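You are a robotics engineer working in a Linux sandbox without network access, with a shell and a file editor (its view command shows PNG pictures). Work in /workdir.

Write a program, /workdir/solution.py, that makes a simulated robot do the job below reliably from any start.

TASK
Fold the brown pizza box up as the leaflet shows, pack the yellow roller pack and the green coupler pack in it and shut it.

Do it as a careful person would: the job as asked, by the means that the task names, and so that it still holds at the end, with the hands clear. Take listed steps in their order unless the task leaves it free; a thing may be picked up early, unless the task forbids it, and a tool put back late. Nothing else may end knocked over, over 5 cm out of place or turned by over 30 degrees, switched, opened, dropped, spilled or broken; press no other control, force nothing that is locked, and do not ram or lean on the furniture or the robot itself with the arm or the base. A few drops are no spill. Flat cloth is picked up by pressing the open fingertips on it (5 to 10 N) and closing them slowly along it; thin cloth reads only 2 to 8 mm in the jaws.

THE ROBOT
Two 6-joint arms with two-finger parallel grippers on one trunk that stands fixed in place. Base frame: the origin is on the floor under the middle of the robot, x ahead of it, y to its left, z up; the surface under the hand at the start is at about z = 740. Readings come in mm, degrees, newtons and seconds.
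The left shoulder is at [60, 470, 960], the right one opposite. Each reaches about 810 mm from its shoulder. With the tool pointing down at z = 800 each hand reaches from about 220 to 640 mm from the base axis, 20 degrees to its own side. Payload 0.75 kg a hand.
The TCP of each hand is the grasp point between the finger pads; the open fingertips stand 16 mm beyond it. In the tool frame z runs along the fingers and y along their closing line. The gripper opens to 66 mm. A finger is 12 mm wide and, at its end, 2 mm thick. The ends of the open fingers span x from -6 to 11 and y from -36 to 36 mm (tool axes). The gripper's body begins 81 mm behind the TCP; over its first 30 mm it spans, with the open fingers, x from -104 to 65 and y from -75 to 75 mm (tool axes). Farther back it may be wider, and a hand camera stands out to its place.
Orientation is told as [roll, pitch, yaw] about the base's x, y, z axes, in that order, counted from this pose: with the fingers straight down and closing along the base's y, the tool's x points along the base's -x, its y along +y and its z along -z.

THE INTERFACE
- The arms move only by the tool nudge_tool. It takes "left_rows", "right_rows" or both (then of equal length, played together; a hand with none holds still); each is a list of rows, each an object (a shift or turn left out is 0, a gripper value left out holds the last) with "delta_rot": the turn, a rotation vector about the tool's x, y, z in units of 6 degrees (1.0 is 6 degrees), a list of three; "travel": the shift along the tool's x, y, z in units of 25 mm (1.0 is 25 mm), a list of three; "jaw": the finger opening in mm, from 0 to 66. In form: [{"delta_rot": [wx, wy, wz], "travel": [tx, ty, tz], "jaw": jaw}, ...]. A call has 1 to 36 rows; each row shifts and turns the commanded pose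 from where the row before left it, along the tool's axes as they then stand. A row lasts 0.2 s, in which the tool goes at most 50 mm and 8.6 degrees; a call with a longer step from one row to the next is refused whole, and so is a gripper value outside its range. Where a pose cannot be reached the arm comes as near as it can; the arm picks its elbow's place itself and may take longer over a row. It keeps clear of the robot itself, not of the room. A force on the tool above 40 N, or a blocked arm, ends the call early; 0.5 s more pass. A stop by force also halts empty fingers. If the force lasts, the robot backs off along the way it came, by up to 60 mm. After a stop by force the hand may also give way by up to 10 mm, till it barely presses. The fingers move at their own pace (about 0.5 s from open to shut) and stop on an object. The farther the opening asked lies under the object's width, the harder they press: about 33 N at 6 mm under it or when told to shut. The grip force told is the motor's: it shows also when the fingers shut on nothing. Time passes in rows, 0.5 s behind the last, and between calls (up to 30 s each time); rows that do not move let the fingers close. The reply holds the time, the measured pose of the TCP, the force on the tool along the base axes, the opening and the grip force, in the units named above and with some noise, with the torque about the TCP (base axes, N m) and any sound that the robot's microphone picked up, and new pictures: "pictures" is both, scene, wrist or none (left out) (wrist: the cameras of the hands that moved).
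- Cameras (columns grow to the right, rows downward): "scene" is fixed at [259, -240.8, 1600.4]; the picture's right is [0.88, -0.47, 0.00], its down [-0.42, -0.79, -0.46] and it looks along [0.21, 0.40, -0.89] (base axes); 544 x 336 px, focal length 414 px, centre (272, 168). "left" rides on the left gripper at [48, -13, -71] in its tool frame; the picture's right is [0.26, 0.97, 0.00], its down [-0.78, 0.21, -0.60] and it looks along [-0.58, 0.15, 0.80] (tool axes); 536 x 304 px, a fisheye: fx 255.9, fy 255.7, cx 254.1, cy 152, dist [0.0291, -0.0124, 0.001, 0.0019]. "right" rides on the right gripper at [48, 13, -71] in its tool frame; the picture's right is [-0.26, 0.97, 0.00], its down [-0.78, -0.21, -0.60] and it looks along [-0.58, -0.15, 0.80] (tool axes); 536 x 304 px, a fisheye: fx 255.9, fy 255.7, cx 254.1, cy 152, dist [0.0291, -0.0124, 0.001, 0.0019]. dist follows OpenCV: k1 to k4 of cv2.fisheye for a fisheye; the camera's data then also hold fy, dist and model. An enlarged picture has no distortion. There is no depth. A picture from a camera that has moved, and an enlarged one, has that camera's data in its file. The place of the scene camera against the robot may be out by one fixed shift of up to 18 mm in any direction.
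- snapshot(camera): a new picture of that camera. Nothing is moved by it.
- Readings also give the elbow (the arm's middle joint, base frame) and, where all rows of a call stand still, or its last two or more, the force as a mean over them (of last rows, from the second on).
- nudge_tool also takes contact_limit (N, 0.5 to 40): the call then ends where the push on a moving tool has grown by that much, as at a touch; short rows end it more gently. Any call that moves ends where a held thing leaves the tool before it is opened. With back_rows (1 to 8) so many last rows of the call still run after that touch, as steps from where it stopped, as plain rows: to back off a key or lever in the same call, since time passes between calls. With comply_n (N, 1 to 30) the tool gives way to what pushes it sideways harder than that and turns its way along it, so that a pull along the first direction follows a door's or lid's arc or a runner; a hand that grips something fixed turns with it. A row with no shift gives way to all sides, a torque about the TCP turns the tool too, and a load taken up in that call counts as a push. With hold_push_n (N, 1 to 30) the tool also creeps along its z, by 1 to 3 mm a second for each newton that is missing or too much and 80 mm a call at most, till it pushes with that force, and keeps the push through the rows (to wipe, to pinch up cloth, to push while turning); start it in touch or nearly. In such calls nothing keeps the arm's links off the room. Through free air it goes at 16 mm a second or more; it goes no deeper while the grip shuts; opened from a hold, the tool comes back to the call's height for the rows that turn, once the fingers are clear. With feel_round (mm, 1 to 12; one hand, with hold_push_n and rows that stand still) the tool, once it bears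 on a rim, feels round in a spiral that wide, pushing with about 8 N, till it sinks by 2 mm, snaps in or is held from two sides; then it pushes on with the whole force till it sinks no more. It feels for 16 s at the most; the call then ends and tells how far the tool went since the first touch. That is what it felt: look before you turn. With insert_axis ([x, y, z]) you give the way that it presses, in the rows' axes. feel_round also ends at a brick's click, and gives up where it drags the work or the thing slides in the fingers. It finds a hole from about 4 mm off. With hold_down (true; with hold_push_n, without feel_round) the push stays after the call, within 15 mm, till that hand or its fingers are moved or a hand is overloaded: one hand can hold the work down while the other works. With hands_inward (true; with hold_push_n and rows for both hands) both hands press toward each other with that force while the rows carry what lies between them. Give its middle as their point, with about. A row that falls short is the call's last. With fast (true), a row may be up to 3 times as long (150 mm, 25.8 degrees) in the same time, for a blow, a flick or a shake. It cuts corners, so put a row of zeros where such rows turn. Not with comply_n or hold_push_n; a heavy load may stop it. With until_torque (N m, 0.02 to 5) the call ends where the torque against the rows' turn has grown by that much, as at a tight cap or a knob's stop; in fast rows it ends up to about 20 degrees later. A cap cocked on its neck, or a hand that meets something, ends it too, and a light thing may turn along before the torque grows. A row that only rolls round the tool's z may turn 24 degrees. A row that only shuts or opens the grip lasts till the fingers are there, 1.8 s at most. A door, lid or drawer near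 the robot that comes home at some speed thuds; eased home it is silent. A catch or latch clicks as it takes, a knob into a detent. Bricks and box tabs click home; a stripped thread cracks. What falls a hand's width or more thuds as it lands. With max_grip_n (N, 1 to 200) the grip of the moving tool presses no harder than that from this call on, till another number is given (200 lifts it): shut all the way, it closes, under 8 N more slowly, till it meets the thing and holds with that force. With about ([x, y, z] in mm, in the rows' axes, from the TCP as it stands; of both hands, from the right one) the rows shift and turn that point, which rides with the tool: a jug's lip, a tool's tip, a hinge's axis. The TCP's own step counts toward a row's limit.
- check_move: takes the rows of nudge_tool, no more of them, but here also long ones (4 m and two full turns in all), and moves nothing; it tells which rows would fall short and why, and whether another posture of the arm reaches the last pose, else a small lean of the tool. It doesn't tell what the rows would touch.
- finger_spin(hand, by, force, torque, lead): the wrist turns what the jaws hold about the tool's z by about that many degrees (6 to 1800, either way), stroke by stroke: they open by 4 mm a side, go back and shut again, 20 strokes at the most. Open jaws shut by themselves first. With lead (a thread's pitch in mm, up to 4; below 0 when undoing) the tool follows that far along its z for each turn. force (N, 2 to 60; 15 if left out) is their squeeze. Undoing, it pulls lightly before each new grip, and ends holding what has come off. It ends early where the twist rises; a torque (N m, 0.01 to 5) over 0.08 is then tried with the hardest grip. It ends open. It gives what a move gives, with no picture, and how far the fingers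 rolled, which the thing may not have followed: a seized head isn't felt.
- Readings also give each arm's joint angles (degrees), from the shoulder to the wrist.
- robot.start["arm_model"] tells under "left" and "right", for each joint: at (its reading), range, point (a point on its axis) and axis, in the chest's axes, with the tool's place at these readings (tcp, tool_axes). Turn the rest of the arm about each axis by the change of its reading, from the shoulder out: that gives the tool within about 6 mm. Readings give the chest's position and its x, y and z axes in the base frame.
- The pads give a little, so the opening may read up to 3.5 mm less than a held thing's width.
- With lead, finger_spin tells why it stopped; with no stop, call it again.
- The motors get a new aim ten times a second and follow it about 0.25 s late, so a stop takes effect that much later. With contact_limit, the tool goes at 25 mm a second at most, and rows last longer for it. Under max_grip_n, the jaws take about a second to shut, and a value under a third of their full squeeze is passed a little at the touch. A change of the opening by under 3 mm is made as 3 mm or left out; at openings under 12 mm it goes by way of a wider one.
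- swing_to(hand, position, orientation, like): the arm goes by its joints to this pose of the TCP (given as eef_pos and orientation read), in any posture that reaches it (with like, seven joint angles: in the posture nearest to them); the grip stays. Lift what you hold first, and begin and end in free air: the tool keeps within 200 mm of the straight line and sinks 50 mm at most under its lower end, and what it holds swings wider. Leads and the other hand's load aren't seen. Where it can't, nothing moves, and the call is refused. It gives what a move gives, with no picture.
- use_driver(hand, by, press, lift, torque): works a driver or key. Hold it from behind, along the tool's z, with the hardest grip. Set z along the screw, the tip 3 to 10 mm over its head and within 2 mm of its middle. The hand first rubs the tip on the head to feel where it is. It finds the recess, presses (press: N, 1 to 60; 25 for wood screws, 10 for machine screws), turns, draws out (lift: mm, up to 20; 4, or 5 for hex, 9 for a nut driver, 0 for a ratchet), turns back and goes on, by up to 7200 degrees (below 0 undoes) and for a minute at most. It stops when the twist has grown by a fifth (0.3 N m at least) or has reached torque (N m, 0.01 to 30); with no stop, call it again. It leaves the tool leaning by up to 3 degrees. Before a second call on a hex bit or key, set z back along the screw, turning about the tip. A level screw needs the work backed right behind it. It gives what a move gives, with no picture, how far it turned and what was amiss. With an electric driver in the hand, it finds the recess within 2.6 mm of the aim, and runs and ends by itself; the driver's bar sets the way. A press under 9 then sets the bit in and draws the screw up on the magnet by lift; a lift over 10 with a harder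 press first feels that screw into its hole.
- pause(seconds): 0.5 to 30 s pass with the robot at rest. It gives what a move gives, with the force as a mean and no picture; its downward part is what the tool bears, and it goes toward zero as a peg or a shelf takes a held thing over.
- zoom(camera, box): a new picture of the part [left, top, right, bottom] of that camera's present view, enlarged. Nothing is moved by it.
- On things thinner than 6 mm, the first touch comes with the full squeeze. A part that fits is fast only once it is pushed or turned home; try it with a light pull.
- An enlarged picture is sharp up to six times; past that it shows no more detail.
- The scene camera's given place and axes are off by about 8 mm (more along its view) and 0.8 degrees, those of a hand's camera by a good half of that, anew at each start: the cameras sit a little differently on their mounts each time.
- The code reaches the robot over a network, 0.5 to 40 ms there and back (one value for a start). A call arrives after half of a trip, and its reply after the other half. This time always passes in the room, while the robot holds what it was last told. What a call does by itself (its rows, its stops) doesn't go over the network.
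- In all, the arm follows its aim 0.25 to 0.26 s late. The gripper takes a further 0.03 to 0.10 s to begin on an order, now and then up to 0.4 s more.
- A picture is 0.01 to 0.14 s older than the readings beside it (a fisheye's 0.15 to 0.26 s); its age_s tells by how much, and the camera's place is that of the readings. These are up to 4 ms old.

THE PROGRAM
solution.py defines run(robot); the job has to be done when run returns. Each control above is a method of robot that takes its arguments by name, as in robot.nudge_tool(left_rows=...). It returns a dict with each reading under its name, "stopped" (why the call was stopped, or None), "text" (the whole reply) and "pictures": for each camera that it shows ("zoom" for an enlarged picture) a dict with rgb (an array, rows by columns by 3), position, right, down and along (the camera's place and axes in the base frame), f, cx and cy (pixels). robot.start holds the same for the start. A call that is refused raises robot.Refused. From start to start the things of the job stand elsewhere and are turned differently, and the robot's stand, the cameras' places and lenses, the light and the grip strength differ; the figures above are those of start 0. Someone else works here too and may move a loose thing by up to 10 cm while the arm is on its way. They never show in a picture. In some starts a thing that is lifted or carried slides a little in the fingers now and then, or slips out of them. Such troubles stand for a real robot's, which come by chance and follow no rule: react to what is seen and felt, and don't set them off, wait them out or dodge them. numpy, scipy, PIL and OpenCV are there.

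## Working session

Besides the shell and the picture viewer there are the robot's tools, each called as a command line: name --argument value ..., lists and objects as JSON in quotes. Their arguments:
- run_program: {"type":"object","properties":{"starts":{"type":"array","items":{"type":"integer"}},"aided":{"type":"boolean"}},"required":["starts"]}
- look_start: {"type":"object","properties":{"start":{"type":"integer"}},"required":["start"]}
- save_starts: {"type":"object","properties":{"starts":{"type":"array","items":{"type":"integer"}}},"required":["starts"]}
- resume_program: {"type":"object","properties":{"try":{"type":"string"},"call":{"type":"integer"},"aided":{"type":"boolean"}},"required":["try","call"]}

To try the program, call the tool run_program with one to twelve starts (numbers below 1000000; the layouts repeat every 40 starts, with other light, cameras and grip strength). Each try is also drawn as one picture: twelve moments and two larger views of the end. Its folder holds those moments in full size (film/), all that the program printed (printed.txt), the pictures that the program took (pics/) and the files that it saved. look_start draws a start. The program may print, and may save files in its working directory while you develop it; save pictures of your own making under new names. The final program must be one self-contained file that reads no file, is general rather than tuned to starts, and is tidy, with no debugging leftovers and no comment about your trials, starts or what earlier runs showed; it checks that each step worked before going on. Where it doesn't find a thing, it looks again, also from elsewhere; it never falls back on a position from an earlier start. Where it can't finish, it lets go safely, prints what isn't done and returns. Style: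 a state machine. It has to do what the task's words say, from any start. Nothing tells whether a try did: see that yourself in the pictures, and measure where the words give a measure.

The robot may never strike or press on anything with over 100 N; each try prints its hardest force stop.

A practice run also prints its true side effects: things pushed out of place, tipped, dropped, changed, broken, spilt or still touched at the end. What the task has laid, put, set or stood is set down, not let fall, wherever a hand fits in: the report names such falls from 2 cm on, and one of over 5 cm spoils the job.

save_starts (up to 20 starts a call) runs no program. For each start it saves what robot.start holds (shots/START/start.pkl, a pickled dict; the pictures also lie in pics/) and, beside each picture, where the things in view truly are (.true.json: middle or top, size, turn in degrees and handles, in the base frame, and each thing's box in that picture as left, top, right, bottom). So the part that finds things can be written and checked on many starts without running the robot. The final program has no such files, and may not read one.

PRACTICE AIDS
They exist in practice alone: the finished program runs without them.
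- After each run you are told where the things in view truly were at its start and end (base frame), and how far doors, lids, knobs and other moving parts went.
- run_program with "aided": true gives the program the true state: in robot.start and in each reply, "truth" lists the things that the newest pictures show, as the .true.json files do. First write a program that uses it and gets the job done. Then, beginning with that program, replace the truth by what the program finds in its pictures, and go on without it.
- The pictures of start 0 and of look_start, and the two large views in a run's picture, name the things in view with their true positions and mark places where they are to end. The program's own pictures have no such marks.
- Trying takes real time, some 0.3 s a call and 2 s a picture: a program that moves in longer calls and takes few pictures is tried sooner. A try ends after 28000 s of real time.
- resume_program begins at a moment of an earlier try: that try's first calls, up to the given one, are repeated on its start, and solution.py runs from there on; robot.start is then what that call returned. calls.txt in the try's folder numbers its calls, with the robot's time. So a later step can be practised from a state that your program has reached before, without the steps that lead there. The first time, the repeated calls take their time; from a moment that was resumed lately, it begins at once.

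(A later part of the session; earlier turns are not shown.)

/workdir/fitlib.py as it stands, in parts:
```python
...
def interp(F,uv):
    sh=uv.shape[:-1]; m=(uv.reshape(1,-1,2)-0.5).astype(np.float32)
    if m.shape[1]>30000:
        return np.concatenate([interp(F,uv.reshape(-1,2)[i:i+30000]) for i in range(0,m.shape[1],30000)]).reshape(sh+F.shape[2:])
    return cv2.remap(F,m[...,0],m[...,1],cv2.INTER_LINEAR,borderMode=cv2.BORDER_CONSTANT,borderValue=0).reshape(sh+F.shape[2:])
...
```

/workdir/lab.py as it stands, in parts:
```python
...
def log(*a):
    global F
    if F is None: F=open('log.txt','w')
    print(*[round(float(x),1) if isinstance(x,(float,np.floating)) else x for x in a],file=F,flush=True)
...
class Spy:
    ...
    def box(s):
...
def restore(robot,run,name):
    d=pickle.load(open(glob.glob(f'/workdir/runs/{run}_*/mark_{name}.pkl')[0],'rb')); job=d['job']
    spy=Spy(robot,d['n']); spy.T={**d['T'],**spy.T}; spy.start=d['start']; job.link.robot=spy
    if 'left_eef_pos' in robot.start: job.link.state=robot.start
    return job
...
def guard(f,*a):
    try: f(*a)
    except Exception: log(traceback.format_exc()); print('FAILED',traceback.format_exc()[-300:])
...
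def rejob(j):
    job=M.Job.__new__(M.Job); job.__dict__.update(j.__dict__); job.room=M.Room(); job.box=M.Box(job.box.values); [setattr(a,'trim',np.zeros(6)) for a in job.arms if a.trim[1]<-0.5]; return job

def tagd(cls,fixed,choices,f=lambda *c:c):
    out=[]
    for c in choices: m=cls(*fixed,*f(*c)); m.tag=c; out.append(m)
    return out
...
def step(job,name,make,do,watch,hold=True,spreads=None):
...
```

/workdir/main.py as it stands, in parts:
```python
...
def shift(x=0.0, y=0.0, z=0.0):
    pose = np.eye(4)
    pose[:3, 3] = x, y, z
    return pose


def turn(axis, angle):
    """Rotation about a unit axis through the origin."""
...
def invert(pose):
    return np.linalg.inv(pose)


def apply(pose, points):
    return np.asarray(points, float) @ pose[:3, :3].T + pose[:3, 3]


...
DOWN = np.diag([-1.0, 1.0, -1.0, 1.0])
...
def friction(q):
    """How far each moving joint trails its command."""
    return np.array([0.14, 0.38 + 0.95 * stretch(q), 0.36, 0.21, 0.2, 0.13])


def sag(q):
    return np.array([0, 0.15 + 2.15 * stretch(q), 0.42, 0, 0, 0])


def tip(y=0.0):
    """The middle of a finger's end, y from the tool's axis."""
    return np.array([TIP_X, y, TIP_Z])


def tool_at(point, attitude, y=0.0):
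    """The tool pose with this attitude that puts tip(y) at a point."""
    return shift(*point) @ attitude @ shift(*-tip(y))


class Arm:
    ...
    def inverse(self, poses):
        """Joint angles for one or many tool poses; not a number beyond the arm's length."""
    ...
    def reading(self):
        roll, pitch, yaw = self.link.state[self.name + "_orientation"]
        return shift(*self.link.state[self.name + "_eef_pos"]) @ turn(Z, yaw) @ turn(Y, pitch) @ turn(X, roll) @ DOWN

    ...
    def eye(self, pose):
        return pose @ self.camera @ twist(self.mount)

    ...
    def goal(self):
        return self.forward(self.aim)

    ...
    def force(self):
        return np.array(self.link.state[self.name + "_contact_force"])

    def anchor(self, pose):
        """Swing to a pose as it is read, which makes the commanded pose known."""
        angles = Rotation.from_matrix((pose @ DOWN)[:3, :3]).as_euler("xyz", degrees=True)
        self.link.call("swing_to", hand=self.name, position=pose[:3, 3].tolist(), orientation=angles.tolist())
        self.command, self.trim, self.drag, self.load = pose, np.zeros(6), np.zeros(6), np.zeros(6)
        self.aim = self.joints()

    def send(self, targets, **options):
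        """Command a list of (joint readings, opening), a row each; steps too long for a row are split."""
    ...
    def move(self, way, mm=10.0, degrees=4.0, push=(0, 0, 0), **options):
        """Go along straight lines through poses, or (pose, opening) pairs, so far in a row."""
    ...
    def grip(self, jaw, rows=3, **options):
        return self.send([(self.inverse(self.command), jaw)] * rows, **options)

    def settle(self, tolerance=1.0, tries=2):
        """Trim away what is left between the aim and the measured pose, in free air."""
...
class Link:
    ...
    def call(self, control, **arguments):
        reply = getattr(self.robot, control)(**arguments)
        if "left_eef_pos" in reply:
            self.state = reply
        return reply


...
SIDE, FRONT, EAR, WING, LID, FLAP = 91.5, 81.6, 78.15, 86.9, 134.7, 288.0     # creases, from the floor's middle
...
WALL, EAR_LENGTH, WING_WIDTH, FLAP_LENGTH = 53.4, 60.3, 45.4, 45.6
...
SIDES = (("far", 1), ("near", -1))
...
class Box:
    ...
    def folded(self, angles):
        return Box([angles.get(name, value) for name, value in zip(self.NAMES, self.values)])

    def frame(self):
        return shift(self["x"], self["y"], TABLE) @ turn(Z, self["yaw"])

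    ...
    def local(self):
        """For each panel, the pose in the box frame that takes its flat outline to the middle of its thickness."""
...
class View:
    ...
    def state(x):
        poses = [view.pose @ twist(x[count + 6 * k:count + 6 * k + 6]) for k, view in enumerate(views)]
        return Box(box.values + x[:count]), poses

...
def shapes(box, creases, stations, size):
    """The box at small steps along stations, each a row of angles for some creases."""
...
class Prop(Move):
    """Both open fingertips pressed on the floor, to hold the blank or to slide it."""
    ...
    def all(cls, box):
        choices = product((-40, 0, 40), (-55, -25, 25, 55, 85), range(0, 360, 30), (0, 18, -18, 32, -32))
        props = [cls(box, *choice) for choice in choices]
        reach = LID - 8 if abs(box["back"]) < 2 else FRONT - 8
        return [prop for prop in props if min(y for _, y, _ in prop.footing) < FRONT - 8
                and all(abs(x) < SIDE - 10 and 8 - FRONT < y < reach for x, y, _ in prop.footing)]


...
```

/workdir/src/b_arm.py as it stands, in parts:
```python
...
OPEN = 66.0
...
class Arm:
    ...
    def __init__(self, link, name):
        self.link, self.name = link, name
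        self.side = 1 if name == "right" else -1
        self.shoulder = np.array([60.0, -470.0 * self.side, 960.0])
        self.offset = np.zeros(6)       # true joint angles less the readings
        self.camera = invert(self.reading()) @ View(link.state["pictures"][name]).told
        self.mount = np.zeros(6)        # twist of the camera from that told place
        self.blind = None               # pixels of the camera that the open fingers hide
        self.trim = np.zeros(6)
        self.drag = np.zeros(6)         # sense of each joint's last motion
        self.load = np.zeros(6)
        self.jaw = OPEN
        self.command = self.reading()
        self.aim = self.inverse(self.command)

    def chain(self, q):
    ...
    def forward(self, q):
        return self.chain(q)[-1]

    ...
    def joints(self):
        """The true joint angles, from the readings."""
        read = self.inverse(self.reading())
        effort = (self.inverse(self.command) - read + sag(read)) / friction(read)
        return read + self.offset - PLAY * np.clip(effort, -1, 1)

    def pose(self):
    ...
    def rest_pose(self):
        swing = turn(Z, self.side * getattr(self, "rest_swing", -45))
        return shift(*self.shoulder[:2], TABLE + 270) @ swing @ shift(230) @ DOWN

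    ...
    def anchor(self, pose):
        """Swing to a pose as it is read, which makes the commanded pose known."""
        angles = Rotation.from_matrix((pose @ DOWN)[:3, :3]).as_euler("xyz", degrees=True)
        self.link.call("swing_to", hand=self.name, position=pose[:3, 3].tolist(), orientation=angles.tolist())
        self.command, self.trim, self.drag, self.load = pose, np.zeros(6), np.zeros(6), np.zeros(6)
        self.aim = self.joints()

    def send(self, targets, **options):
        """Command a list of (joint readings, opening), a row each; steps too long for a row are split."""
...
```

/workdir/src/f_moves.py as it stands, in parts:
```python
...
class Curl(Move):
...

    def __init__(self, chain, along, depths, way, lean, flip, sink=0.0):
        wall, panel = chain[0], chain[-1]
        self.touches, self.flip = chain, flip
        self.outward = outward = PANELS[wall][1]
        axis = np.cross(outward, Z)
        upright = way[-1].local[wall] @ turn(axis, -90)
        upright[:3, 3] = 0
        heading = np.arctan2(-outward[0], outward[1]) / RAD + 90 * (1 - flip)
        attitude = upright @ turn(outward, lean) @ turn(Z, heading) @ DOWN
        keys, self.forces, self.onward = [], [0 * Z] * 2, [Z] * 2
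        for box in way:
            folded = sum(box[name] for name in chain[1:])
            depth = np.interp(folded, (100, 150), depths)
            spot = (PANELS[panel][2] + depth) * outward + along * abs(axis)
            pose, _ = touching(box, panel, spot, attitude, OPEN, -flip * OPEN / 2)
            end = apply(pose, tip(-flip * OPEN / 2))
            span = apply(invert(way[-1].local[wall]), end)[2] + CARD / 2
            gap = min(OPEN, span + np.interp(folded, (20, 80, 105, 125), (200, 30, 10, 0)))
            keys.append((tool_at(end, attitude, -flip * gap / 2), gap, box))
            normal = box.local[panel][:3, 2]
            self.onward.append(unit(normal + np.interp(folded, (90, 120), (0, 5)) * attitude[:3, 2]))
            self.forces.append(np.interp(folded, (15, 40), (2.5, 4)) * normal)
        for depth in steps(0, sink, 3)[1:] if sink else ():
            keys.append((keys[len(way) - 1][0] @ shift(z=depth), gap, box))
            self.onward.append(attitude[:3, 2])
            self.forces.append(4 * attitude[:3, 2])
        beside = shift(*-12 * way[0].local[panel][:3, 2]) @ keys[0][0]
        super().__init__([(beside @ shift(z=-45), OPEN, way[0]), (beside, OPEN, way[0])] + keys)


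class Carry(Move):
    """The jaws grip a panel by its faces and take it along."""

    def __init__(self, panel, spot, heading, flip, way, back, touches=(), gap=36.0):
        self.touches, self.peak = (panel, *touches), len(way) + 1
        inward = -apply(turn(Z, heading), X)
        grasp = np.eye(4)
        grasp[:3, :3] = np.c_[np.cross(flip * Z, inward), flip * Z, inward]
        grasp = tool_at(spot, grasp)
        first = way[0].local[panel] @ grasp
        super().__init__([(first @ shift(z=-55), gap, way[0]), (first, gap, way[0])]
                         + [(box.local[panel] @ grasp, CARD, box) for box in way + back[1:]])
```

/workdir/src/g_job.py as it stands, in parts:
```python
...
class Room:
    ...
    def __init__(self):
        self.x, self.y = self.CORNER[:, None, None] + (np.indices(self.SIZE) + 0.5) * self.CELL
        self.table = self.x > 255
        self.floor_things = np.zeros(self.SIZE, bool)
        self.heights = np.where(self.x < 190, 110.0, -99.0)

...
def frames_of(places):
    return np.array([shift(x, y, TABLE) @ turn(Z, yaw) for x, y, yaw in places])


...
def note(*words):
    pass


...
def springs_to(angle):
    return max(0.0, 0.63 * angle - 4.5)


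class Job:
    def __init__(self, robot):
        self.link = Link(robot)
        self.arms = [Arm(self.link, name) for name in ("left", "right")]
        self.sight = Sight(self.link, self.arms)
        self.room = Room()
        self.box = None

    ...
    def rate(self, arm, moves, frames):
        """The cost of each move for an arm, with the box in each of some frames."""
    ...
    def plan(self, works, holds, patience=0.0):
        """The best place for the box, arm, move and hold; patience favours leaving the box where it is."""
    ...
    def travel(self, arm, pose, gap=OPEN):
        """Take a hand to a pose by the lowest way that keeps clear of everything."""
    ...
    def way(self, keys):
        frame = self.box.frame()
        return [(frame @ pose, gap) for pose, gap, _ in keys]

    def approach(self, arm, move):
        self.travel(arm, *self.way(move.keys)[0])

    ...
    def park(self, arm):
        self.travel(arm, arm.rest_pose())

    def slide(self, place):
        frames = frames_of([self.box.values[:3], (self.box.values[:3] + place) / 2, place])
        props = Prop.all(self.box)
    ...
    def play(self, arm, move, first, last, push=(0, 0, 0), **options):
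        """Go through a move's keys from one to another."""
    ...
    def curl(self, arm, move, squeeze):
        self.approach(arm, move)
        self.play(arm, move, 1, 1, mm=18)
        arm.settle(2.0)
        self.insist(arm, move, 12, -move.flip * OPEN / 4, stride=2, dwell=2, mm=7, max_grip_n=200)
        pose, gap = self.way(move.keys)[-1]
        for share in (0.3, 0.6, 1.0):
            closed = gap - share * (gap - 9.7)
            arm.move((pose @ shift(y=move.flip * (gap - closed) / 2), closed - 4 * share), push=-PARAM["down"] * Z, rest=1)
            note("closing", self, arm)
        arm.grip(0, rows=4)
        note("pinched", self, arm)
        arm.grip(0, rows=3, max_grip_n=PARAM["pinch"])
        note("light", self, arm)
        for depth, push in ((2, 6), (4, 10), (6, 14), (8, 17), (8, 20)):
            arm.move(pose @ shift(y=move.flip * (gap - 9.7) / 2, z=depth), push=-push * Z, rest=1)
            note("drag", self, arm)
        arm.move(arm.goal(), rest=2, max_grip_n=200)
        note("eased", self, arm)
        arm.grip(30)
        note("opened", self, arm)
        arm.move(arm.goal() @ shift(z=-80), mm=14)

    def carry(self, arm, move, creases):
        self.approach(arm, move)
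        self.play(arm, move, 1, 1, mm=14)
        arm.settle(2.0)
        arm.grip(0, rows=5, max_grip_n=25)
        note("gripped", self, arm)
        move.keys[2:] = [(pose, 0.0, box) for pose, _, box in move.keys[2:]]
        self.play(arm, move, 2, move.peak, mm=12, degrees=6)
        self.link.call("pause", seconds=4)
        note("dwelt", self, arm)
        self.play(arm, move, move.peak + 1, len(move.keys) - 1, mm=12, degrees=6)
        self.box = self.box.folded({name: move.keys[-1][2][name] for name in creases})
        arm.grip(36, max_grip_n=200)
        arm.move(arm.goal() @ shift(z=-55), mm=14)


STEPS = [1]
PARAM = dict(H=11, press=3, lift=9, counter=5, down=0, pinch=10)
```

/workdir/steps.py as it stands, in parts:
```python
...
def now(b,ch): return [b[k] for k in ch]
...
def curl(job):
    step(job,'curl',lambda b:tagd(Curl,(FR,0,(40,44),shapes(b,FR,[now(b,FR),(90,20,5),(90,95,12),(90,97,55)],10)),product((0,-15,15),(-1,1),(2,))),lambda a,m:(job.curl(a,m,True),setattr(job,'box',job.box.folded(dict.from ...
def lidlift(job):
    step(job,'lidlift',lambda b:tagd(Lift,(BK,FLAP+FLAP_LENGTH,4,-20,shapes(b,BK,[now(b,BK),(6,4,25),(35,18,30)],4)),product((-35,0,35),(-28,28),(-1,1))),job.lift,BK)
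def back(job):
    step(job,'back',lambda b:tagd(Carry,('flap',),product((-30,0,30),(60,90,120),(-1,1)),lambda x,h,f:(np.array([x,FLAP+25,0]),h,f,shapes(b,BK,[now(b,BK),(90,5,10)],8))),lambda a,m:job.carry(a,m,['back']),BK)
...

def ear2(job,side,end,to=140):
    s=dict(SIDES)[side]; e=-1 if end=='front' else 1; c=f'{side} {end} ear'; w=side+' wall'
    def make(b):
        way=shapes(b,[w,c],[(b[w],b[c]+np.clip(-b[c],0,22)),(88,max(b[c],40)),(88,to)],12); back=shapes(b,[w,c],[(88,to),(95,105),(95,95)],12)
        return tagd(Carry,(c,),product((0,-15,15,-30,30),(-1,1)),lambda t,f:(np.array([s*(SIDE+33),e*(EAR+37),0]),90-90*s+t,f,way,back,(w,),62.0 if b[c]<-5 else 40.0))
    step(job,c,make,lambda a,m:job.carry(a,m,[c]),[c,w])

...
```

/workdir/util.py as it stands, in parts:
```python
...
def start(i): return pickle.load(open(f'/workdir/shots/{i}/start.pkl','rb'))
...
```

resume_program --try "039_start6" --call 383 --aided true

```text
start 6: the program ran to its end; ended at 666 s after 68 calls; force stops 0; side effects: none; picture: runs/045_start6/film.png
truly, at the start (base frame, mm): brown pizza box middle [380.0, 126.0, 741.0], turned -5.0 degrees; yellow roller pack middle [556.0, -203.0, 757.0], turned 99.0 degrees; brown pizza box inside top [381.0, 128.0, 743.0], turned -5.0 degrees; green coupler pack middle [447.0, -221.0, 757.0], turned 99.0 degrees; brown pizza box back wall middle [390.0, 234.0, 741.0], turned to -0.0 degrees (shut 90.0, open 0.0); brown pizza box left back ear middle [272.0, 244.0, 741.0], turned to 0.0 degrees (shut 90.0, open 0.0); brown pizza box left side middle [263.0, 136.0, 741.0], turned to -0.0 degrees (shut 90.0, open 0.0); brown pizza box right back ear middle [507.0, 224.0, 741.0], turned to 0.0 degrees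 (shut 90.0, open 0.0); brown pizza box right side middle [498.0, 117.0, 741.0], turned to 0.0 degrees (shut 90.0, open 0.0); brown pizza box lid middle [398.0, 337.0, 741.0], turned to 0.0 degrees (shut 90.0, open 0.0); brown pizza box front wall middle [371.0, 19.0, 741.0], turned to -0.0 degrees (shut 90.0, open 0.0); brown pizza box left lid wing middle [291.0, 349.0, 741.0], turned to 0.0 degrees (shut 90.0, open 0.0); brown pizza box left front ear middle [254.0, 29.0, 741.0], turned to -0.0 degrees (shut 90.0, open 0.0); brown pizza box right lid wing middle [506.0, 331.0, 741.0], turned to 0.0 degrees (shut 90.0, open 0.0); brown pizza box wall top middle [369.0, -11.0, 741.0], turned to -0.0 degrees (shut 90.0, open 0.0); brown pizza box right front ear middle [489.0, 9.0, 741.0], turned to -0.0 degrees (shut 90.0, open 0.0)
truly, at the end (base frame, mm): brown pizza box middle [343.0, 66.0, 742.0], turned -4.0 degrees; yellow roller pack middle [556.0, -203.0, 757.0], turned 99.0 degrees; green coupler pack middle [447.0, -221.0, 757.0], turned 99.0 degrees; brown pizza box lid flap middle [365.0, 375.0, 742.0], turned to 0.0 degrees (shut 90.0, open 0.0); brown pizza box left lid wing middle [251.0, 288.0, 742.0], turned to 0.0 degrees (shut 90.0, open 0.0)
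truly, parts that move: brown pizza box back wall turns from 90 (shut) to 0 (open) degrees: -0 at the start, -0 to 1.8 on the way, -0 at the end; brown pizza box left back ear turns from 90 (shut) to 0 (open) degrees: 0 at the start, 0 to 84.8 on the way, 84.7 at the end; brown pizza box left side turns from 90 (shut) to 0 (open) degrees: -0 at the start, -0 to 90.2 on the way, 90.1 at the end; brown pizza box right back ear turns from 90 (shut) to 0 (open) degrees: 0 at the start, 0 to 85.4 on the way, 85.3 at the end; brown pizza box right side turns from 90 (shut) to 0 (open) degrees: 0 at the start, 0 to 90.2 on the way, 90.1 at the end; brown pizza box lid turns from 90 (shut) to 0 (open) degrees: 0 at the start, 0 to 0 on the way, 0 at the end; brown pizza box front wall turns from 90 (shut) to 0 (open) degrees: -0 at the start, -0 to 90.6 on the way, 52 at the end; brown pizza box left lid wing turns from 90 (shut) to 0 (open) degrees: 0 at the start, 0 to 0 on the way, 0 at the end
```

```bash
cd /workdir && cat $(ls -d runs/* | tail -1)/log.txt | cut -c1-200 | tail -19
```

```text
  412 insist e [ 1 -2  2] g 41 F 8 [90, 96, 38] -0.9 | front=88 top=97 inner=41 FFE=90 NFE=90
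  414 insist e [ 0 -2  1] g 31 F 18 [90, 97, 55] -0.4 | front=89 top=97 inner=56 FFE=90 NFE=90
  416 insist e [-1  0 -2] g 30 F 8 [90, 97, 55] -0.1 | front=89 top=97 inner=60 FFE=90 NFE=90
  418 insist e [-1  0 -2] g 30 F 4 [90, 97, 55] -1.0 | front=89 top=97 inner=60 FFE=90 NFE=90
  420 insist e [-1  0 -2] g 30 F 10 [90, 97, 55] -2.1 | front=89 top=97 inner=60 FFE=90 NFE=90
  422 closing e [-2  1  0] g 25 F 19 | front=89 top=96 inner=64 FFE=90 NFE=90 tilt=2
  424 closing e [-2  2  3] g 22 F 11 | front=90 top=93 inner=67 FFE=90 NFE=90
  426 closing e [-2  5  4] g 20 F 18 | front=89 top=90 inner=73 FFE=90 NFE=90
  428 pinched e [-2  5  5] g 20 F 16 | front=89 top=89 inner=74 FFE=90 NFE=90
  430 light e [-2  5  5] g 20 F 13 | front=89 top=88 inner=75 FFE=90 NFE=90
  432 drag e [-1  6  8] g 20 F 18 | front=89 top=88 inner=75 FFE=90 NFE=90
  434 drag e [-1  6 10] g 20 F 23 | front=89 top=88 inner=75 FFE=90 NFE=90
  436 drag e [-1  7 10] g 21 F 27 | front=89 top=88 inner=75 FFE=90 NFE=90
  438 drag e [-1  7  9] g 21 F 27 | front=89 top=88 inner=76 FFE=90 NFE=90
  440 drag e [-1  7  9] g 21 F 26 | front=89 top=88 inner=76 FFE=90 NFE=90
  442 eased e [-1  6  9] g 21 F 13 | front=89 top=86 inner=78 FFE=90 NFE=90
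  444 opened e [-1  6  6] g 31 F 5 | front=89 top=87 inner=74 FFE=90 NFE=90
451 look [343.   64.   -4.7] err [ 0.  -2.  -0.7] fit 120 front=84±1.9 top=126±21.0 inner=161±16.9 FFE=103±24.6 NFE=84±30.0 | front=52 top=56 inner=44 FW=90 FFE=87 FBE=85 NW=90 NFE=88 NBE=85
MARK curl 451 t 666.0
```

```bash
cd /workdir && python3 - <<'E'
s=open('src/f_moves.py').read()
s=s.replace("def __init__(self, chain, along, depths, way, lean, flip, sink=0.0):","def __init__(self, chain, along, depths, way, lean, flip, sink=0.0, roll=0.0):")
s=s.replace('''        attitude = upright @ turn(outward, lean) @ turn(Z, heading) @ DOWN
        keys, self.forces''','''        self.attitude = lambda rolled: upright @ turn(axis, rolled) @ turn(outward, lean) @ turn(Z, heading) @ DOWN
        keys, self.forces''')
s=s.replace('''            depth = np.interp(folded, (100, 150), depths)
''','''            depth = np.interp(folded, (100, 150), depths)
            attitude = self.attitude(np.interp(folded, (110, 150), (0, roll)))
''')
s=s.replace("keys.append((keys[len(way) - 1][0] @ shift(z=depth), gap, box))","keys.append((shift(z=-depth) @ keys[len(way) - 1][0], gap, box))")
open('src/f_moves.py','w').write(s)
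s=open('src/g_job.py').read()
old=s[s.index("        pose, gap = self.way(move.keys)[-1]\n        for share"):s.index("        arm.grip(30)")]
new='''        pose, gap, _ = move.keys[-1]
        outer = apply(pose, tip(move.flip * gap / 2))
        outer[2] = PARAM["z"]

        def astride(gap, roll, depth=0.0):
            return self.box.frame() @ tool_at(outer - depth * Z, move.attitude(roll), move.flip * gap / 2)

        for gap, roll, jaw in ((27, 6, 23), (23, 3, 17), (18, 0, 12), (13, -3, 5), (9.7, -3, 0), (9.7, 0, 0)):
            arm.move((astride(gap, roll), jaw), rest=1)
            note("closing", self, arm, self.link.state[arm.name + "_grasp_force"])
        arm.grip(0, rows=5, max_grip_n=PARAM["pinch"])
        note("light", self, arm, self.link.state[arm.name + "_grasp_force"])
        for depth, push in ((2, 5), (4, 10), (5, 15)):
            arm.move(astride(9.7, 0, depth), push=-push * Z, rest=1)
            note("drag", self, arm)
        arm.move(arm.goal(), rest=2, max_grip_n=200)
        note("eased", self, arm)
'''
s=s.replace(old,new).replace("down=0, pinch=10)","z=10, pinch=7)")
open('src/g_job.py','w').write(s)
E
sed -i 's/(-1,1),(2,))/(-1,1),(7,),(6,))/' steps.py; python3 -c "import steps"
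```

```text
(no output)
```

resume_program --try "039_start6" --call 383 --aided true

```text
start 6: the program ran to its end; ended at 669 s after 70 calls; force stops 0; side effects: none; picture: runs/046_start6/film.png
truly, at the start (base frame, mm): brown pizza box middle [380.0, 126.0, 741.0], turned -5.0 degrees; yellow roller pack middle [556.0, -203.0, 757.0], turned 99.0 degrees; brown pizza box inside top [381.0, 128.0, 743.0], turned -5.0 degrees; green coupler pack middle [447.0, -221.0, 757.0], turned 99.0 degrees; brown pizza box back wall middle [390.0, 234.0, 741.0], turned to -0.0 degrees (shut 90.0, open 0.0); brown pizza box left back ear middle [272.0, 244.0, 741.0], turned to 0.0 degrees (shut 90.0, open 0.0); brown pizza box left side middle [263.0, 136.0, 741.0], turned to -0.0 degrees (shut 90.0, open 0.0); brown pizza box right back ear middle [507.0, 224.0, 741.0], turned to 0.0 degrees (shut 90.0, open 0.0); brown pizza box right side middle [498.0, 117.0, 741.0], turned to 0.0 degrees (shut 90.0, open 0.0); brown pizza box lid middle [398.0, 337.0, 741.0], turned to 0.0 degrees (shut 90.0, open 0.0); brown pizza box front wall middle [371.0, 19.0, 741.0], turned to -0.0 degrees (shut 90.0, open 0.0); brown pizza box left lid wing middle [291.0, 349.0, 741.0], turned to 0.0 degrees (shut 90.0, open 0.0); brown pizza box left front ear middle [254.0, 29.0, 741.0], turned to -0.0 degrees (shut 90.0, open 0.0); brown pizza box right lid wing middle [506.0, 331.0, 741.0], turned to 0.0 degrees (shut 90.0, open 0.0); brown pizza box wall top middle [369.0, -11.0, 741.0], turned to -0.0 degrees (shut 90.0, open 0.0); brown pizza box right front ear middle [489.0, 9.0, 741.0], turned to -0.0 degrees (shut 90.0, open 0.0)
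truly, at the end (base frame, mm): brown pizza box middle [344.0, 68.0, 742.0], turned -3.0 degrees; yellow roller pack middle [556.0, -203.0, 757.0], turned 99.0 degrees; brown pizza box inside top [344.0, 69.0, 743.0], turned -3.0 degrees; green coupler pack middle [447.0, -221.0, 757.0], turned 99.0 degrees; brown pizza box lid flap middle [363.0, 377.0, 742.0], turned to 0.0 degrees (shut 90.0, open 0.0); brown pizza box left lid wing middle [250.0, 288.0, 742.0], turned to 0.0 degrees (shut 90.0, open 0.0)
truly, parts that move: brown pizza box back wall turns from 90 (shut) to 0 (open) degrees: -0 at the start, -0 to 3.7 on the way, -0 at the end; brown pizza box left back ear turns from 90 (shut) to 0 (open) degrees: 0 at the start, 0 to 84.8 on the way, 84.7 at the end; brown pizza box left side turns from 90 (shut) to 0 (open) degrees: -0 at the start, -0 to 90.2 on the way, 90.2 at the end; brown pizza box right back ear turns from 90 (shut) to 0 (open) degrees: 0 at the start, 0 to 85.4 on the way, 85.2 at the end; brown pizza box right side turns from 90 (shut) to 0 (open) degrees: 0 at the start, 0 to 90.2 on the way, 90.2 at the end; brown pizza box lid turns from 90 (shut) to 0 (open) degrees: 0 at the start, 0 to 0.1 on the way, 0 at the end; brown pizza box front wall turns from 90 (shut) to 0 (open) degrees: -0 at the start, -0 to 90.6 on the way, 89.5 at the end; brown pizza box left lid wing turns from 90 (shut) to 0 (open) degrees: 0 at the start, 0 to 0 on the way, 0 at the end
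```

```bash
cd /workdir && cat $(ls -d runs/* | tail -1)/log.txt | cut -c1-200 | tail -19
```

```text
  ! 417 nudge_tool stopped in row 3 (right hand): the held thing left the tool; the commanded pose is now the measured one
  418 insist e [0 0 0] g 30 F 1 [90, 97, 55] 3.2 | front=89 top=97 inner=59 FFE=90 NFE=90
  420 insist e [1 0 4] g 31 F 7 [90, 97, 55] 3.2 | front=89 top=97 inner=59 FFE=90 NFE=90
  422 insist e [ 1 -1  0] g 31 F 5 [90, 97, 55] 4.7 | front=89 top=97 inner=61 FFE=90 NFE=90
  424 closing e [6 2 9] g 25 F 17 5.7 | front=89 top=90 inner=72 FFE=90 NFE=90 tilt=3
  426 closing e [ 7  2 10] g 20 F 18 10.3 | front=89 top=82 inner=84 FFE=90 NFE=90 tilt=4
  428 closing e [7 2 9] g 15 F 18 10.9 | front=89 top=73 inner=98 FFE=90 NFE=90 tilt=3
  430 closing e [5 2 8] g 11 F 17 17.4 | front=90 top=70 inner=108 FFE=90 NFE=90 tilt=3
  432 closing e [4 3 8] g 11 F 17 16.7 | front=90 top=70 inner=109 FFE=90 NFE=90 tilt=3
  434 closing e [3 2 8] g 9 F 14 20.7 | front=90 top=76 inner=105 FFE=90 NFE=90 tilt=3
  436 light e [4 2 8] g 9 F 11 7.5 | front=90 top=76 inner=104 FFE=90 NFE=90 tilt=3
  438 drag e [3 1 4] g 9 F 4 | front=90 top=79 inner=101 FFE=90 NFE=90
  ! 439 nudge_tool heard: click, click
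  440 drag e [2 1 5] g 9 F 11 | front=90 top=80 inner=100 FFE=90 NFE=90
  442 drag e [2 1 2] g 9 F 12 | front=90 top=81 inner=100 FFE=90 NFE=90
  444 eased e [2 0 2] g 8 F 3 | front=90 top=81 inner=100 FFE=90 NFE=90
  446 opened e [2 1 2] g 30 F 2 | front=90 top=81 inner=98 FFE=90 NFE=90
453 look [343.7  64.7  -4.1] err [-0.3 -3.3 -1.1] fit 149 front=90±1.5 top=79±14.9 inner=110±16.8 FFE=82±0.8 NFE=111±15.3 | front=90 top=81 inner=98 FW=90 FFE=90 FBE=85 NW=90 NFE=90 NBE=85
MARK curl 453 t 669.1
```

```bash
cd /workdir && cat > solution.py <<'E'
import sys; sys.path.insert(0,'/workdir')
from steps import *
def run(robot): guard(body,robot)
def probe(job,arm,tag):
    R0=arm.reading(); q0=arm.inverse(R0); arm.command=R0
    log(tag,job.link.state['text'].split('\n')[0],'q',q0,'sag',sag(q0),'fric',friction(q0),'F',arm.force())
    def pattern(P):
        for d in ((15,15,25),(0,0,0)): arm.send([(arm.inverse(shift(*d)@P),50)]*3)
        return arm.reading()
    P=shift(z=90)@R0; arm.send([(arm.inverse(shift(z=z)@R0),50) for z in (0,0,10,20,40,60,90)])
    R1=pattern(P); arm.anchor(P); R2=pattern(P)
    D=R1@invert(R2); log('  command was off by',(D@R0)[:3,3]-R0[:3,3],'joints',np.round((arm.inverse(D@R0)-q0)*100).astype(int))
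def body(robot):
    job=rejob(restore(robot,'039','front')); arm=job.arms[1]
    probe(job,arm,'left the tool')
    # force stop on the table
    P=shift(330,-80,800)@DOWN; arm.anchor(shift(z=60)@P)
    for limit in (40,12):
        ok=arm.send([(arm.inverse(shift(z=-z)@P),50) for z in range(0,100,5)],**({'contact_limit':limit} if limit<40 else {})); probe(job,arm,f'force {limit} {ok}')
    ok=arm.send([(arm.inverse(shift(0,-z,60)@P),50) for z in range(0,100,10)],contact_limit=0.5); probe(job,arm,f'air {ok}')
E
```

```text
(no output)
```

resume_program --try "046_start6" --call 417 --aided true

```text
start 6: the program ran to its end; ended at 672 s after 28 calls; force stops 0; side effects: spares box front is still touched; spares box inner is still touched; picture: runs/047_start6/film.png
truly, at the start (base frame, mm): brown pizza box middle [380.0, 126.0, 741.0], turned -5.0 degrees; yellow roller pack middle [556.0, -203.0, 757.0], turned 99.0 degrees; brown pizza box inside top [381.0, 128.0, 743.0], turned -5.0 degrees; green coupler pack middle [447.0, -221.0, 757.0], turned 99.0 degrees; brown pizza box back wall middle [390.0, 234.0, 741.0], turned to -0.0 degrees (shut 90.0, open 0.0); brown pizza box left back ear middle [272.0, 244.0, 741.0], turned to 0.0 degrees (shut 90.0, open 0.0); brown pizza box left side middle [263.0, 136.0, 741.0], turned to -0.0 degrees (shut 90.0, open 0.0); brown pizza box right back ear middle [507.0, 224.0, 741.0], turned to 0.0 degrees (shut 90.0, open 0.0); brown pizza box right side middle [498.0, 117.0, 741.0], turned to 0.0 degrees (shut 90.0, open 0.0); brown pizza box lid middle [398.0, 337.0, 741.0], turned to 0.0 degrees (shut 90.0, open 0.0); brown pizza box front wall middle [371.0, 19.0, 741.0],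 turned to -0.0 degrees (shut 90.0, open 0.0); brown pizza box left lid wing middle [291.0, 349.0, 741.0], turned to 0.0 degrees (shut 90.0, open 0.0); brown pizza box left front ear middle [254.0, 29.0, 741.0], turned to -0.0 degrees (shut 90.0, open 0.0); brown pizza box right lid wing middle [506.0, 331.0, 741.0], turned to 0.0 degrees (shut 90.0, open 0.0); brown pizza box wall top middle [369.0, -11.0, 741.0], turned to -0.0 degrees (shut 90.0, open 0.0); brown pizza box right front ear middle [489.0, 9.0, 741.0], turned to -0.0 degrees (shut 90.0, open 0.0)
truly, at the end (base frame, mm): brown pizza box middle [292.0, -5.0, 884.0], turned -74.0 degrees; yellow roller pack middle [556.0, -203.0, 757.0], turned 99.0 degrees; green coupler pack middle [447.0, -221.0, 757.0], turned 99.0 degrees; brown pizza box inner wall middle [257.0, 4.0, 981.0], turned to 58.5 degrees (shut 90.0, open 0.0); brown pizza box front wall middle [229.0, -8.0, 962.0], turned to 51.8 degrees (shut 90.0, open 0.0); brown pizza box wall top middle [231.0, -2.0, 990.0], turned to 53.1 degrees (shut 90.0, open 0.0); brown pizza box right front ear middle [263.0, -64.0, 967.0], turned to 85.5 degrees (shut 90.0, open 0.0); brown pizza box left back ear middle [355.0, 74.0, 841.0], turned to 80.4 degrees (shut 90.0, open 0.0); brown pizza box right side middle [332.0, -84.0, 921.0], turned to 87.7 degrees (shut 90.0, open 0.0); brown pizza box left lid wing middle [447.0, 130.0, 766.0], turned to 0.7 degrees (shut 90.0, open 0.0); brown pizza box left side middle [282.0, 93.0, 886.0], turned to 83.7 degrees (shut 90.0, open 0.0); brown pizza box back wall middle [378.0, 7.0, 820.0], turned to 12.3 degrees (shut 90.0, open 0.0); brown pizza box right back ear middle [387.0, -48.0, 865.0],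 turned to 84.1 degrees (shut 90.0, open 0.0); brown pizza box lid middle [473.0, 28.0, 787.0], turned to 11.6 degrees (shut 90.0, open 0.0); brown pizza box lid flap middle [565.0, 49.0, 760.0], turned to 2.0 degrees (shut 90.0, open 0.0); brown pizza box right lid wing middle [505.0, -73.0, 806.0], turned to 1.3 degrees (shut 90.0, open 0.0)
truly, parts that move: brown pizza box back wall turns from 90 (shut) to 0 (open) degrees: -0 at the start, -0 to 28.2 on the way, 12.3 at the end; brown pizza box left back ear turns from 90 (shut) to 0 (open) degrees: 0 at the start, 0 to 85 on the way, 80.4 at the end; brown pizza box left side turns from 90 (shut) to 0 (open) degrees: -0 at the start, -0 to 90.2 on the way, 83.7 at the end; brown pizza box right back ear turns from 90 (shut) to 0 (open) degrees: 0 at the start, 0 to 85.4 on the way, 84.1 at the end; brown pizza box right side turns from 90 (shut) to 0 (open) degrees: 0 at the start, 0 to 90.2 on the way, 87.7 at the end; brown pizza box lid turns from 90 (shut) to 0 (open) degrees: 0 at the start, -1.4 to 26.9 on the way, 11.6 at the end; brown pizza box front wall turns from 90 (shut) to 0 (open) degrees: -0 at the start, -0 to 90.6 on the way, 51.8 at the end; brown pizza box left lid wing turns from 90 (shut) to 0 (open) degrees: 0 at the start, 0 to 3.8 on the way, 0.7 at the end
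```

```bash
cd /workdir && cat $(ls -d runs/* | tail -1)/log.txt | cut -c1-330 | tail -19
```

```text
left the tool time: 633.5 q [  62.2   56.6   55.    -5.5   71.8 -112. ] sag [0.  1.4 0.4 0.  0.  0. ] fric [0.1 0.9 0.4 0.2 0.2 0.1] F [-0.4 -0.9  0.9]
  command was off by [ 1.5  4.6 11.5] joints [  2 -89 -61  20  39  16]
  ! 390 swing_to stopped (right hand): the arm was blocked; the commanded pose is now the measured one
  ! 391 nudge_tool stopped in row 11 (right hand): the held thing left the tool; the commanded pose is now the measured one
force 40 False time: 646.1 q [ 64.8  50.5  68.5   2.7  64.4 -54.3] sag [0.  1.3 0.4 0.  0.  0. ] fric [0.1 0.9 0.4 0.2 0.2 0.1] F [1.7 4.7 0.6]
  command was off by [4.6 3.2 7.5] joints [-30 -45 -75  -5  36  93]
  ! 398 nudge_tool stopped in row 5 (right hand): the arm was blocked; the commanded pose is now the measured one
force 12 False time: 656.1 q [ 66.7  41.3  71.9   3.5  69.6 -43.7] sag [0.  1.3 0.4 0.  0.  0. ] fric [0.1 0.9 0.4 0.2 0.2 0.1] F [-2.6 -4.4 -1.5]
  command was off by [1.1 4.6 9.7] joints [ 11 -59 -95  -4  52  44]
  ! 405 nudge_tool stopped in row 2 (right hand): the force on the tool changed by as much as was asked; the commanded pose now lies on the row's line, as far along as the tool got
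air False time: 664.4 q [ 66.1  36.7  66.3   3.3  81.8 -36.8] sag [0.  1.3 0.4 0.  0.  0. ] fric [0.1 0.9 0.4 0.2 0.2 0.1] F [ -4.4 -12.   -1.3]
  command was off by [-0.5  5.1  9.5] joints [  32  -44 -114   -8   33  -39]
```

```bash
cd /workdir && python3 - <<'E'
s=open('src/b_arm.py').read()
s=s.replace('''                self.command = self.reading()
                self.aim, self.load = self.joints(), np.zeros(6)
                return False''','''                read = self.inverse(self.reading())
                self.command, self.adrift = self.forward(read - 0.85 * sag(read)), True
                self.aim, self.load = self.joints(), np.zeros(6)
                return False''')
s=s.replace("        self.jaw = OPEN\n        self.command","        self.jaw = OPEN\n        self.adrift = True              # whether the commanded pose is only roughly known\n        self.command")
s=s.replace("        self.aim = self.joints()\n\n    def send","        self.aim, self.adrift = self.joints(), False\n\n    def send")
open('src/b_arm.py','w').write(s)
s=open('src/g_job.py').read()
s=s.replace('''        self.travel(arm, arm.rest_pose())
''','''        self.travel(arm, arm.rest_pose())
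        if getattr(arm, "adrift", True):
            arm.anchor(arm.command)
''')
open('src/g_job.py','w').write(s)
s=open('steps.py').read()
old=s[s.index("def lidlift"):s.index("def ear2")]
new='''def lidmoves(b): return tagd(Lift,(BK,FLAP+FLAP_LENGTH,14,-20,shapes(b,BK,[now(b,BK),(8,7,1),(17,14,3),(90,15,3),(90,19,3)],3)),product((-35,0,35),(-28,28),(-1,1),(0,0.6)))
def lidlift(job): step(job,'lidlift',lidmoves,job.lift,BK)
def wingmoves(b,side,to=143):
    s=dict(SIDES)[side]; c=side+' wing'; way=shapes(b,[c],[[b[c]],[to]],12); back=shapes(b,[c],[[to],[springs_to(to)+8]],12)
    return tagd(Carry,(c,),product((10,20,30,40,55,70),(-1,1)),lambda t,f:(np.array([s*(WING+27),252,0]),90-s*t,f,way,back,(),44.0))
def wing(job,side,to=143):
    step(job,side+' wing',lambda b:wingmoves(b,side,to),lambda a,m:job.carry(a,m,[side+' wing']),[side+' wing']+BK)
def flapmoves(b,to=115):
    return tagd(Carry,('flap',),product((-30,0,30),(50,70,90,110,130),(-1,1),(20,35,50)),lambda x,h,f,k:(np.array([x,FLAP+27,0]),h,f,shapes(b,BK,[now(b,BK),(k,b['lid'],to)],12),shapes(b,BK,[(k,b['lid'],to),(b['back'],b['lid'],springs_to(to)+8)],12),(),44.0))
def flap(job,to=115): step(job,'flap',lambda b:flapmoves(b,to),lambda a,m:job.carry(a,m,['flap']),BK)

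'''
open('steps.py','w').write(s.replace(old,new))
E
cat > t11.py <<'E'
from steps import *
import pickle,glob,time
d=pickle.load(open(glob.glob('/workdir/runs/046_*/mark_curl.pkl')[0],'rb')); job=rejob(d['job']); b=job.box
def show(name,ms):
    fr=frames_of([job.box.values[:3]]); t=time.time()
    print(name,[(m.tag,*[int(min(999,x)) for x in (m.crowding,*[job.rate(a,[m],fr)[0,0] for a in job.arms])]) for m in ms if np.isfinite(m.crowding)][:24])
    try: p=job.plan(ms,Prop.all(job.box)); print('  ',p[0],p[1].name,p[2].tag,p[3].spot,round(time.time()-t))
    except Failure: print('   none')
show('lid',lidmoves(b))
job.box=b=b.folded({'back':52,'lid':5})
show('far',wingmoves(b,'far')); show('near',wingmoves(b,'near'))
job.box=b=b.folded({'far wing':85,'near wing':85}); show('flap',flapmoves(b))
E
python3 t11.py
```

```text
lid [((-35, -28, -1, 0), 0, 999, 999), ((-35, -28, -1, 0.6), 0, 999, 999), ((-35, -28, 1, 0), 0, 999, 999), ((-35, -28, 1, 0.6), 0, 999, 999), ((-35, 28, -1, 0), 0, 999, 999), ((-35, 28, -1, 0.6), 0, 999, 999), ((-35, 28, 1, 0), 0, 6, 999), ((-35, 28, 1, 0.6), 0, 6, 999), ((0, -28, -1, 0), 0, 999, 999), ((0, -28, -1, 0.6), 0, 999, 999), ((0, -28, 1, 0), 0, 12, 999), ((0, -28, 1, 0.6), 0, 999, 999), ((0, 28, -1, 0), 0, 999, 999), ((0, 28, -1, 0.6), 0, 999, 999), ((0, 28, 1, 0), 0, 2, 999), ((0, 28, 1, 0.6), 0, 2, 999), ((35, -28, -1, 0), 0, 999, 999), ((35, -28, -1, 0.6), 0, 999, 999), ((35, -28, 1, 0), 0, 9, 999), ((35, -28, 1, 0.6), 0, 999, 999), ((35, 28, -1, 0), 0, 999, 999), ((35, 28, -1, 0.6), 0, 999, 999), ((35, 28, 1, 0), 0, 0, 999), ((35, 28, 1, 0.6), 0, 0, 999)]
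   [343.7  64.7  -4.1] left (0, 28, 1, 0.6) [  0. -25.   3.] 2
far [((55, -1), 9, 999, 999), ((55, 1), 14, 999, 999), ((70, -1), 0, 999, 999), ((70, 1), 1, 999, 999)]
   none
near [((55, -1), 14, 999, 999), ((55, 1), 9, 999, 999), ((70, -1), 1, 999, 999), ((70, 1), 0, 999, 999)]
   none
flap [((-30, 50, -1, 20), 18, 27, 999), ((-30, 50, -1, 35), 18, 999, 999), ((-30, 50, -1, 50), 18, 999, 999), ((-30, 70, -1, 20), 0, 0, 999), ((-30, 70, -1, 35), 0, 14, 999), ((-30, 70, -1, 50), 0, 999, 999), ((-30, 70, 1, 20), 0, 999, 999), ((-30, 70, 1, 35), 0, 999, 999), ((-30, 70, 1, 50), 0, 999, 999), ((-30, 90, -1, 20), 0, 0, 999), ((-30, 90, -1, 35), 0, 2, 999), ((-30, 90, -1, 50), 0, 999, 999), ((-30, 90, 1, 20), 0, 999, 999), ((-30, 90, 1, 35), 0, 999, 999), ((-30, 90, 1, 50), 0, 999, 999), ((-30, 110, -1, 20), 0, 0, 999), ((-30, 110, -1, 35), 0, 0, 999), ((-30, 110, -1, 50), 0, 8, 999), ((-30, 110, 1, 20), 0, 999, 999), ((-30, 110, 1, 35), 0, 999, 999), ((-30, 110, 1, 50), 0, 999, 999), ((0, 50, -1, 20), 17, 30, 999), ((0, 50, -1, 35), 17, 999, 999), ((0, 50, -1, 50), 17, 999, 999)]
   [343.7  64.7  -4.1] left (30, 70, -1, 20) [40. 25.  3.] 1
```

```bash
cd /workdir && python3 - <<'E'
s=open('steps.py').read()
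old=s[s.index("def wingmoves"):s.index("def wing(")]
new='''def wingmoves(b,side,to=141):
    s=dict(SIDES)[side]; c=side+' wing'; N=['back','lid',c]
    def ways(k): return shapes(b,N,[now(b,N),(b['back']+k,b['lid'],to)],12),shapes(b,N,[(b['back']+k,b['lid'],to),(b['back'],b['lid'],springs_to(to)+8)],12)
    W={k:ways(k) for k in (0,-15,15)}
    return tagd(Carry,(c,),product((30,38,46,54),(-1,1),W),lambda t,f,k:(np.array([s*(WING+32),252,0]),90-s*t,f,*W[k],(),44.0))
'''
open('steps.py','w').write(s.replace(old,new).replace("def wing(job,side,to=143)","def wing(job,side,to=141)"))
s=open('t11.py').read()
open('t11.py','w').write(s.replace("show('lid',lidmoves(b))\n","").split("job.box=b=b.folded({'far wing'")[0])
E
python3 t11.py
```

```text
far [((38, -1, 0), 18, 999, 999), ((38, -1, -15), 18, 999, 999), ((38, -1, 15), 18, 999, 999), ((38, 1, 0), 14, 999, 999), ((38, 1, -15), 14, 999, 999), ((38, 1, 15), 14, 999, 999), ((46, -1, 0), 11, 999, 999), ((46, -1, -15), 11, 999, 999), ((46, -1, 15), 11, 999, 999), ((46, 1, 0), 9, 999, 999), ((46, 1, -15), 9, 999, 999), ((46, 1, 15), 9, 999, 999), ((54, -1, 0), 3, 999, 999), ((54, -1, -15), 3, 999, 999), ((54, -1, 15), 3, 999, 999), ((54, 1, 0), 4, 999, 999), ((54, 1, -15), 4, 999, 999), ((54, 1, 15), 4, 999, 999)]
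   [270.   70.   -4.1] left (38, -1, 0) [40. 25.  3.] 1
near [((38, -1, 0), 14, 999, 999), ((38, -1, -15), 14, 999, 999), ((38, -1, 15), 14, 999, 999), ((38, 1, 0), 18, 999, 999), ((38, 1, -15), 18, 999, 999), ((38, 1, 15), 18, 999, 999), ((46, -1, 0), 9, 999, 999), ((46, -1, -15), 9, 999, 999), ((46, -1, 15), 9, 999, 999), ((46, 1, 0), 11, 999, 999), ((46, 1, -15), 11, 999, 999), ((46, 1, 15), 11, 999, 999), ((54, -1, 0), 4, 999, 999), ((54, -1, -15), 4, 999, 999), ((54, -1, 15), 4, 999, 999), ((54, 1, 0), 3, 999, 999), ((54, 1, -15), 3, 999, 999), ((54, 1, 15), 3, 999, 999)]
   none
```

```bash
cd /workdir && cat > t11.py <<'E'
from steps import *
import pickle,glob,time
d=pickle.load(open(glob.glob('/workdir/runs/046_*/mark_curl.pkl')[0],'rb')); job=rejob(d['job']); b=job.box
job.box=b=b.folded({'back':52,'lid':5}); arm=job.arms[0]
for side in ('far','near'):
  for m in wingmoves(b,side):
    if m.tag[0]==38 and m.tag[2]==0:
        print(side,m.tag); q=arm.inverse(b.frame()@m.poses); print(np.c_[q,(b.frame()@m.poses)[:,:3,3]].round().astype(int)[[0,1,3,5,-2,-1]])
E
python3 t11.py
```

```text
far (38, -1, 0)
[[                  13 -9223372036854775808 -9223372036854775808 -9223372036854775808 -9223372036854775808 -9223372036854775808                  524                  260                  926]
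 [                  16                   57                   44                   36                  113                    4                  488                  239                  890]
 [                  21                   55                   40                   25                  114                  -12                  484                  224                  900]
 [                  33                   36                   66                    3                   90                  -46                  456                  205                  913]
 [                  41                   14                  102                  -14                   52                  -68                  420                  210                  912]
 [                  41                    6                  119                  -24                   30                  -77                  407                  220                  906]]
far (38, 1, 0)
[[                  13 -9223372036854775808 -9223372036854775808 -9223372036854775808 -9223372036854775808 -9223372036854775808                  517                  263                  931]
 [                  15                   54                   48                   36                  112                 -177                  482                  242                  894]
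 [                  21                   52                   45                   24                  112                  167                  478                  229                  903]
 [                  32                   35                   68                    3                   90                  134                  454                  213                  914]
 [                  40                   14                  102                  -14                   52                  111                  424                  217                  913]
 [                  40                    6                  119                  -23                   30                  101                  412                  226                  908]]
near (38, -1, 0)
[[  76  -43  165  -61   31  130  200  286  931]
 [  65  -22  164 -109   20  174  232  260  894]
 [  69  -19  151  -55   31  143  234  246  903]
 [  59   -4  125  -14   56  136  255  227  914]
 [  42   11  107    9   77  147  286  227  913]
 [  33   16  103   19   83  156  299  234  908]]
near (38, 1, 0)
[[  80  -42  165  -64   33  -44  193  283  926]
 [  68  -21  164 -109   23   -3  225  257  890]
 [  72  -18  151  -56   32  -33  228  242  900]
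 [  60   -3  124  -14   56  -43  252  219  913]
 [  42   12  106    9   77  -32  288  219  912]
 [  34   18  102   19   84  -24  303  228  906]]/workdir/t11.py:8: RuntimeWarning: invalid value encountered in cast
  print(side,m.tag); q=arm.inverse(b.frame()@m.poses); print(np.c_[q,(b.frame()@m.poses)[:,:3,3]].round().astype(int)[[0,1,3,5,-2,-1]])
```

```bash
cd /workdir && python3 - <<'E'
s=open('src/f_moves.py').read()
old=s[s.index("class Carry"):]
new='''class Carry(Move):
    """The jaws grip a panel by its faces and take it along a way and back; they come turned as for the way's start."""

    def __init__(self, box, panel, spot, heading, flip, way, back, touches=(), gap=50.0):
        self.touches, self.peak = (panel, *touches), len(way) + 1
        inward = -apply(turn(Z, heading), X)
        grasp = np.eye(4)
        grasp[:3, :3] = np.c_[np.cross(flip * Z, inward), flip * Z, inward]
        grasp = tool_at(spot, grasp)
        poses = [shape.local[panel] @ grasp for shape in way + back[1:]]
        first = shift(*apply(box.local[panel], spot) - apply(poses[0], tip())) @ poses[0]
        super().__init__([(first @ shift(z=-42), gap, box), (first, gap, box)]
                         + [(pose, 0.0, shape) for pose, shape in zip(poses, way + back[1:])])
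'''
open('src/f_moves.py','w').write(s.replace(old,new))
s=open('src/g_job.py').read()
old=s[s.index("    def carry("):s.index("STEPS = [1]")]
new='''    def carry(self, arm, move, creases):
        self.approach(arm, move)
        self.play(arm, move, 1, 1, mm=14)
        arm.settle(2.0)
        arm.move((self.way(move.keys)[2][0], 10.0), mm=4, rest=1)
        arm.grip(0, rows=4)
        note("gripped", self, arm)
        self.play(arm, move, 2, move.peak, mm=12, degrees=6)
        self.link.call("pause", seconds=4)
        note("dwelt", self, arm)
        self.play(arm, move, move.peak + 1, len(move.keys) - 1, mm=12, degrees=6)
        self.box = self.box.folded({name: move.keys[-1][2][name] for name in creases})
        arm.grip(36)
        arm.move(arm.goal() @ shift(z=-50), mm=14)


'''
open('src/g_job.py','w').write(s.replace(old,new))
s=open('steps.py').read()
s=s.replace("shapes(b,N,[now(b,N),(b['back']+k,b['lid'],to)],12)","shapes(b,N,[(b['back'],b['lid'],b[c]+LEAD),(b['back']+k,b['lid'],to)],12)").replace("def wingmoves(b,side,to=141):","def wingmoves(b,side,to=141,LEAD=35):")
s=s.replace("tagd(Carry,(c,),product((30,38,46,54),(-1,1),W),lambda t,f,k:(np.array([s*(WING+32),252,0]),90-s*t,f,*W[k],(),44.0))","tagd(Carry,(b,c),product((38,46,54),(-1,1),W),lambda t,f,k:(np.array([s*(WING+30),250,0]),90-s*t,f,*W[k],(),60.0))")
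s=s.replace("tagd(Carry,('flap',),product((-30,0,30),(50","tagd(Carry,(b,'flap'),product((-30,0,30),(50").replace("tagd(Carry,(c,),product((0,-15,15,-30,30)","tagd(Carry,(b,c),product((0,-15,15,-30,30)").replace("62.0 if b[c]<-5 else 40.0","54.0")
open('steps.py','w').write(s)
E
cat > t11.py <<'E'
from steps import *
import pickle,glob,time
d=pickle.load(open(glob.glob('/workdir/runs/046_*/mark_curl.pkl')[0],'rb')); job=rejob(d['job']); b=job.box
def show(name,ms):
    fr=frames_of([job.box.values[:3]]); t=time.time()
    print(name,[(m.tag,*[int(min(999,x)) for x in (m.crowding,job.rate(job.arms[0],[m],fr)[0,0])]) for m in ms if np.isfinite(job.rate(job.arms[0],[m],fr)[0,0])][:24])
    try: p=job.plan(ms,Prop.all(job.box)); print('  ',p[0],p[1].name,p[2].tag,p[3].spot,round(time.time()-t))
    except Failure: print('   none')
job.box=b=b.folded({'back':52,'lid':5})
show('far',wingmoves(b,'far')); show('near',wingmoves(b,'near'))
E
python3 t11.py
```

```text
far []
   [280.   90.   -4.1] left (38, 1, 0) [40. 25.  3.] 1
near [((38, -1, 0), 17, 27), ((38, -1, -15), 17, 24), ((46, -1, 0), 13, 29), ((46, -1, -15), 13, 29), ((46, 1, 0), 14, 20), ((46, 1, -15), 14, 20), ((46, 1, 15), 14, 20), ((54, -1, 0), 9, 33), ((54, -1, -15), 9, 33), ((54, 1, 0), 6, 10), ((54, 1, -15), 6, 10), ((54, 1, 15), 6, 15)]
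   [343.7  64.7  -4.1] left (54, 1, -15) [  0. -25.   3.] 1
```

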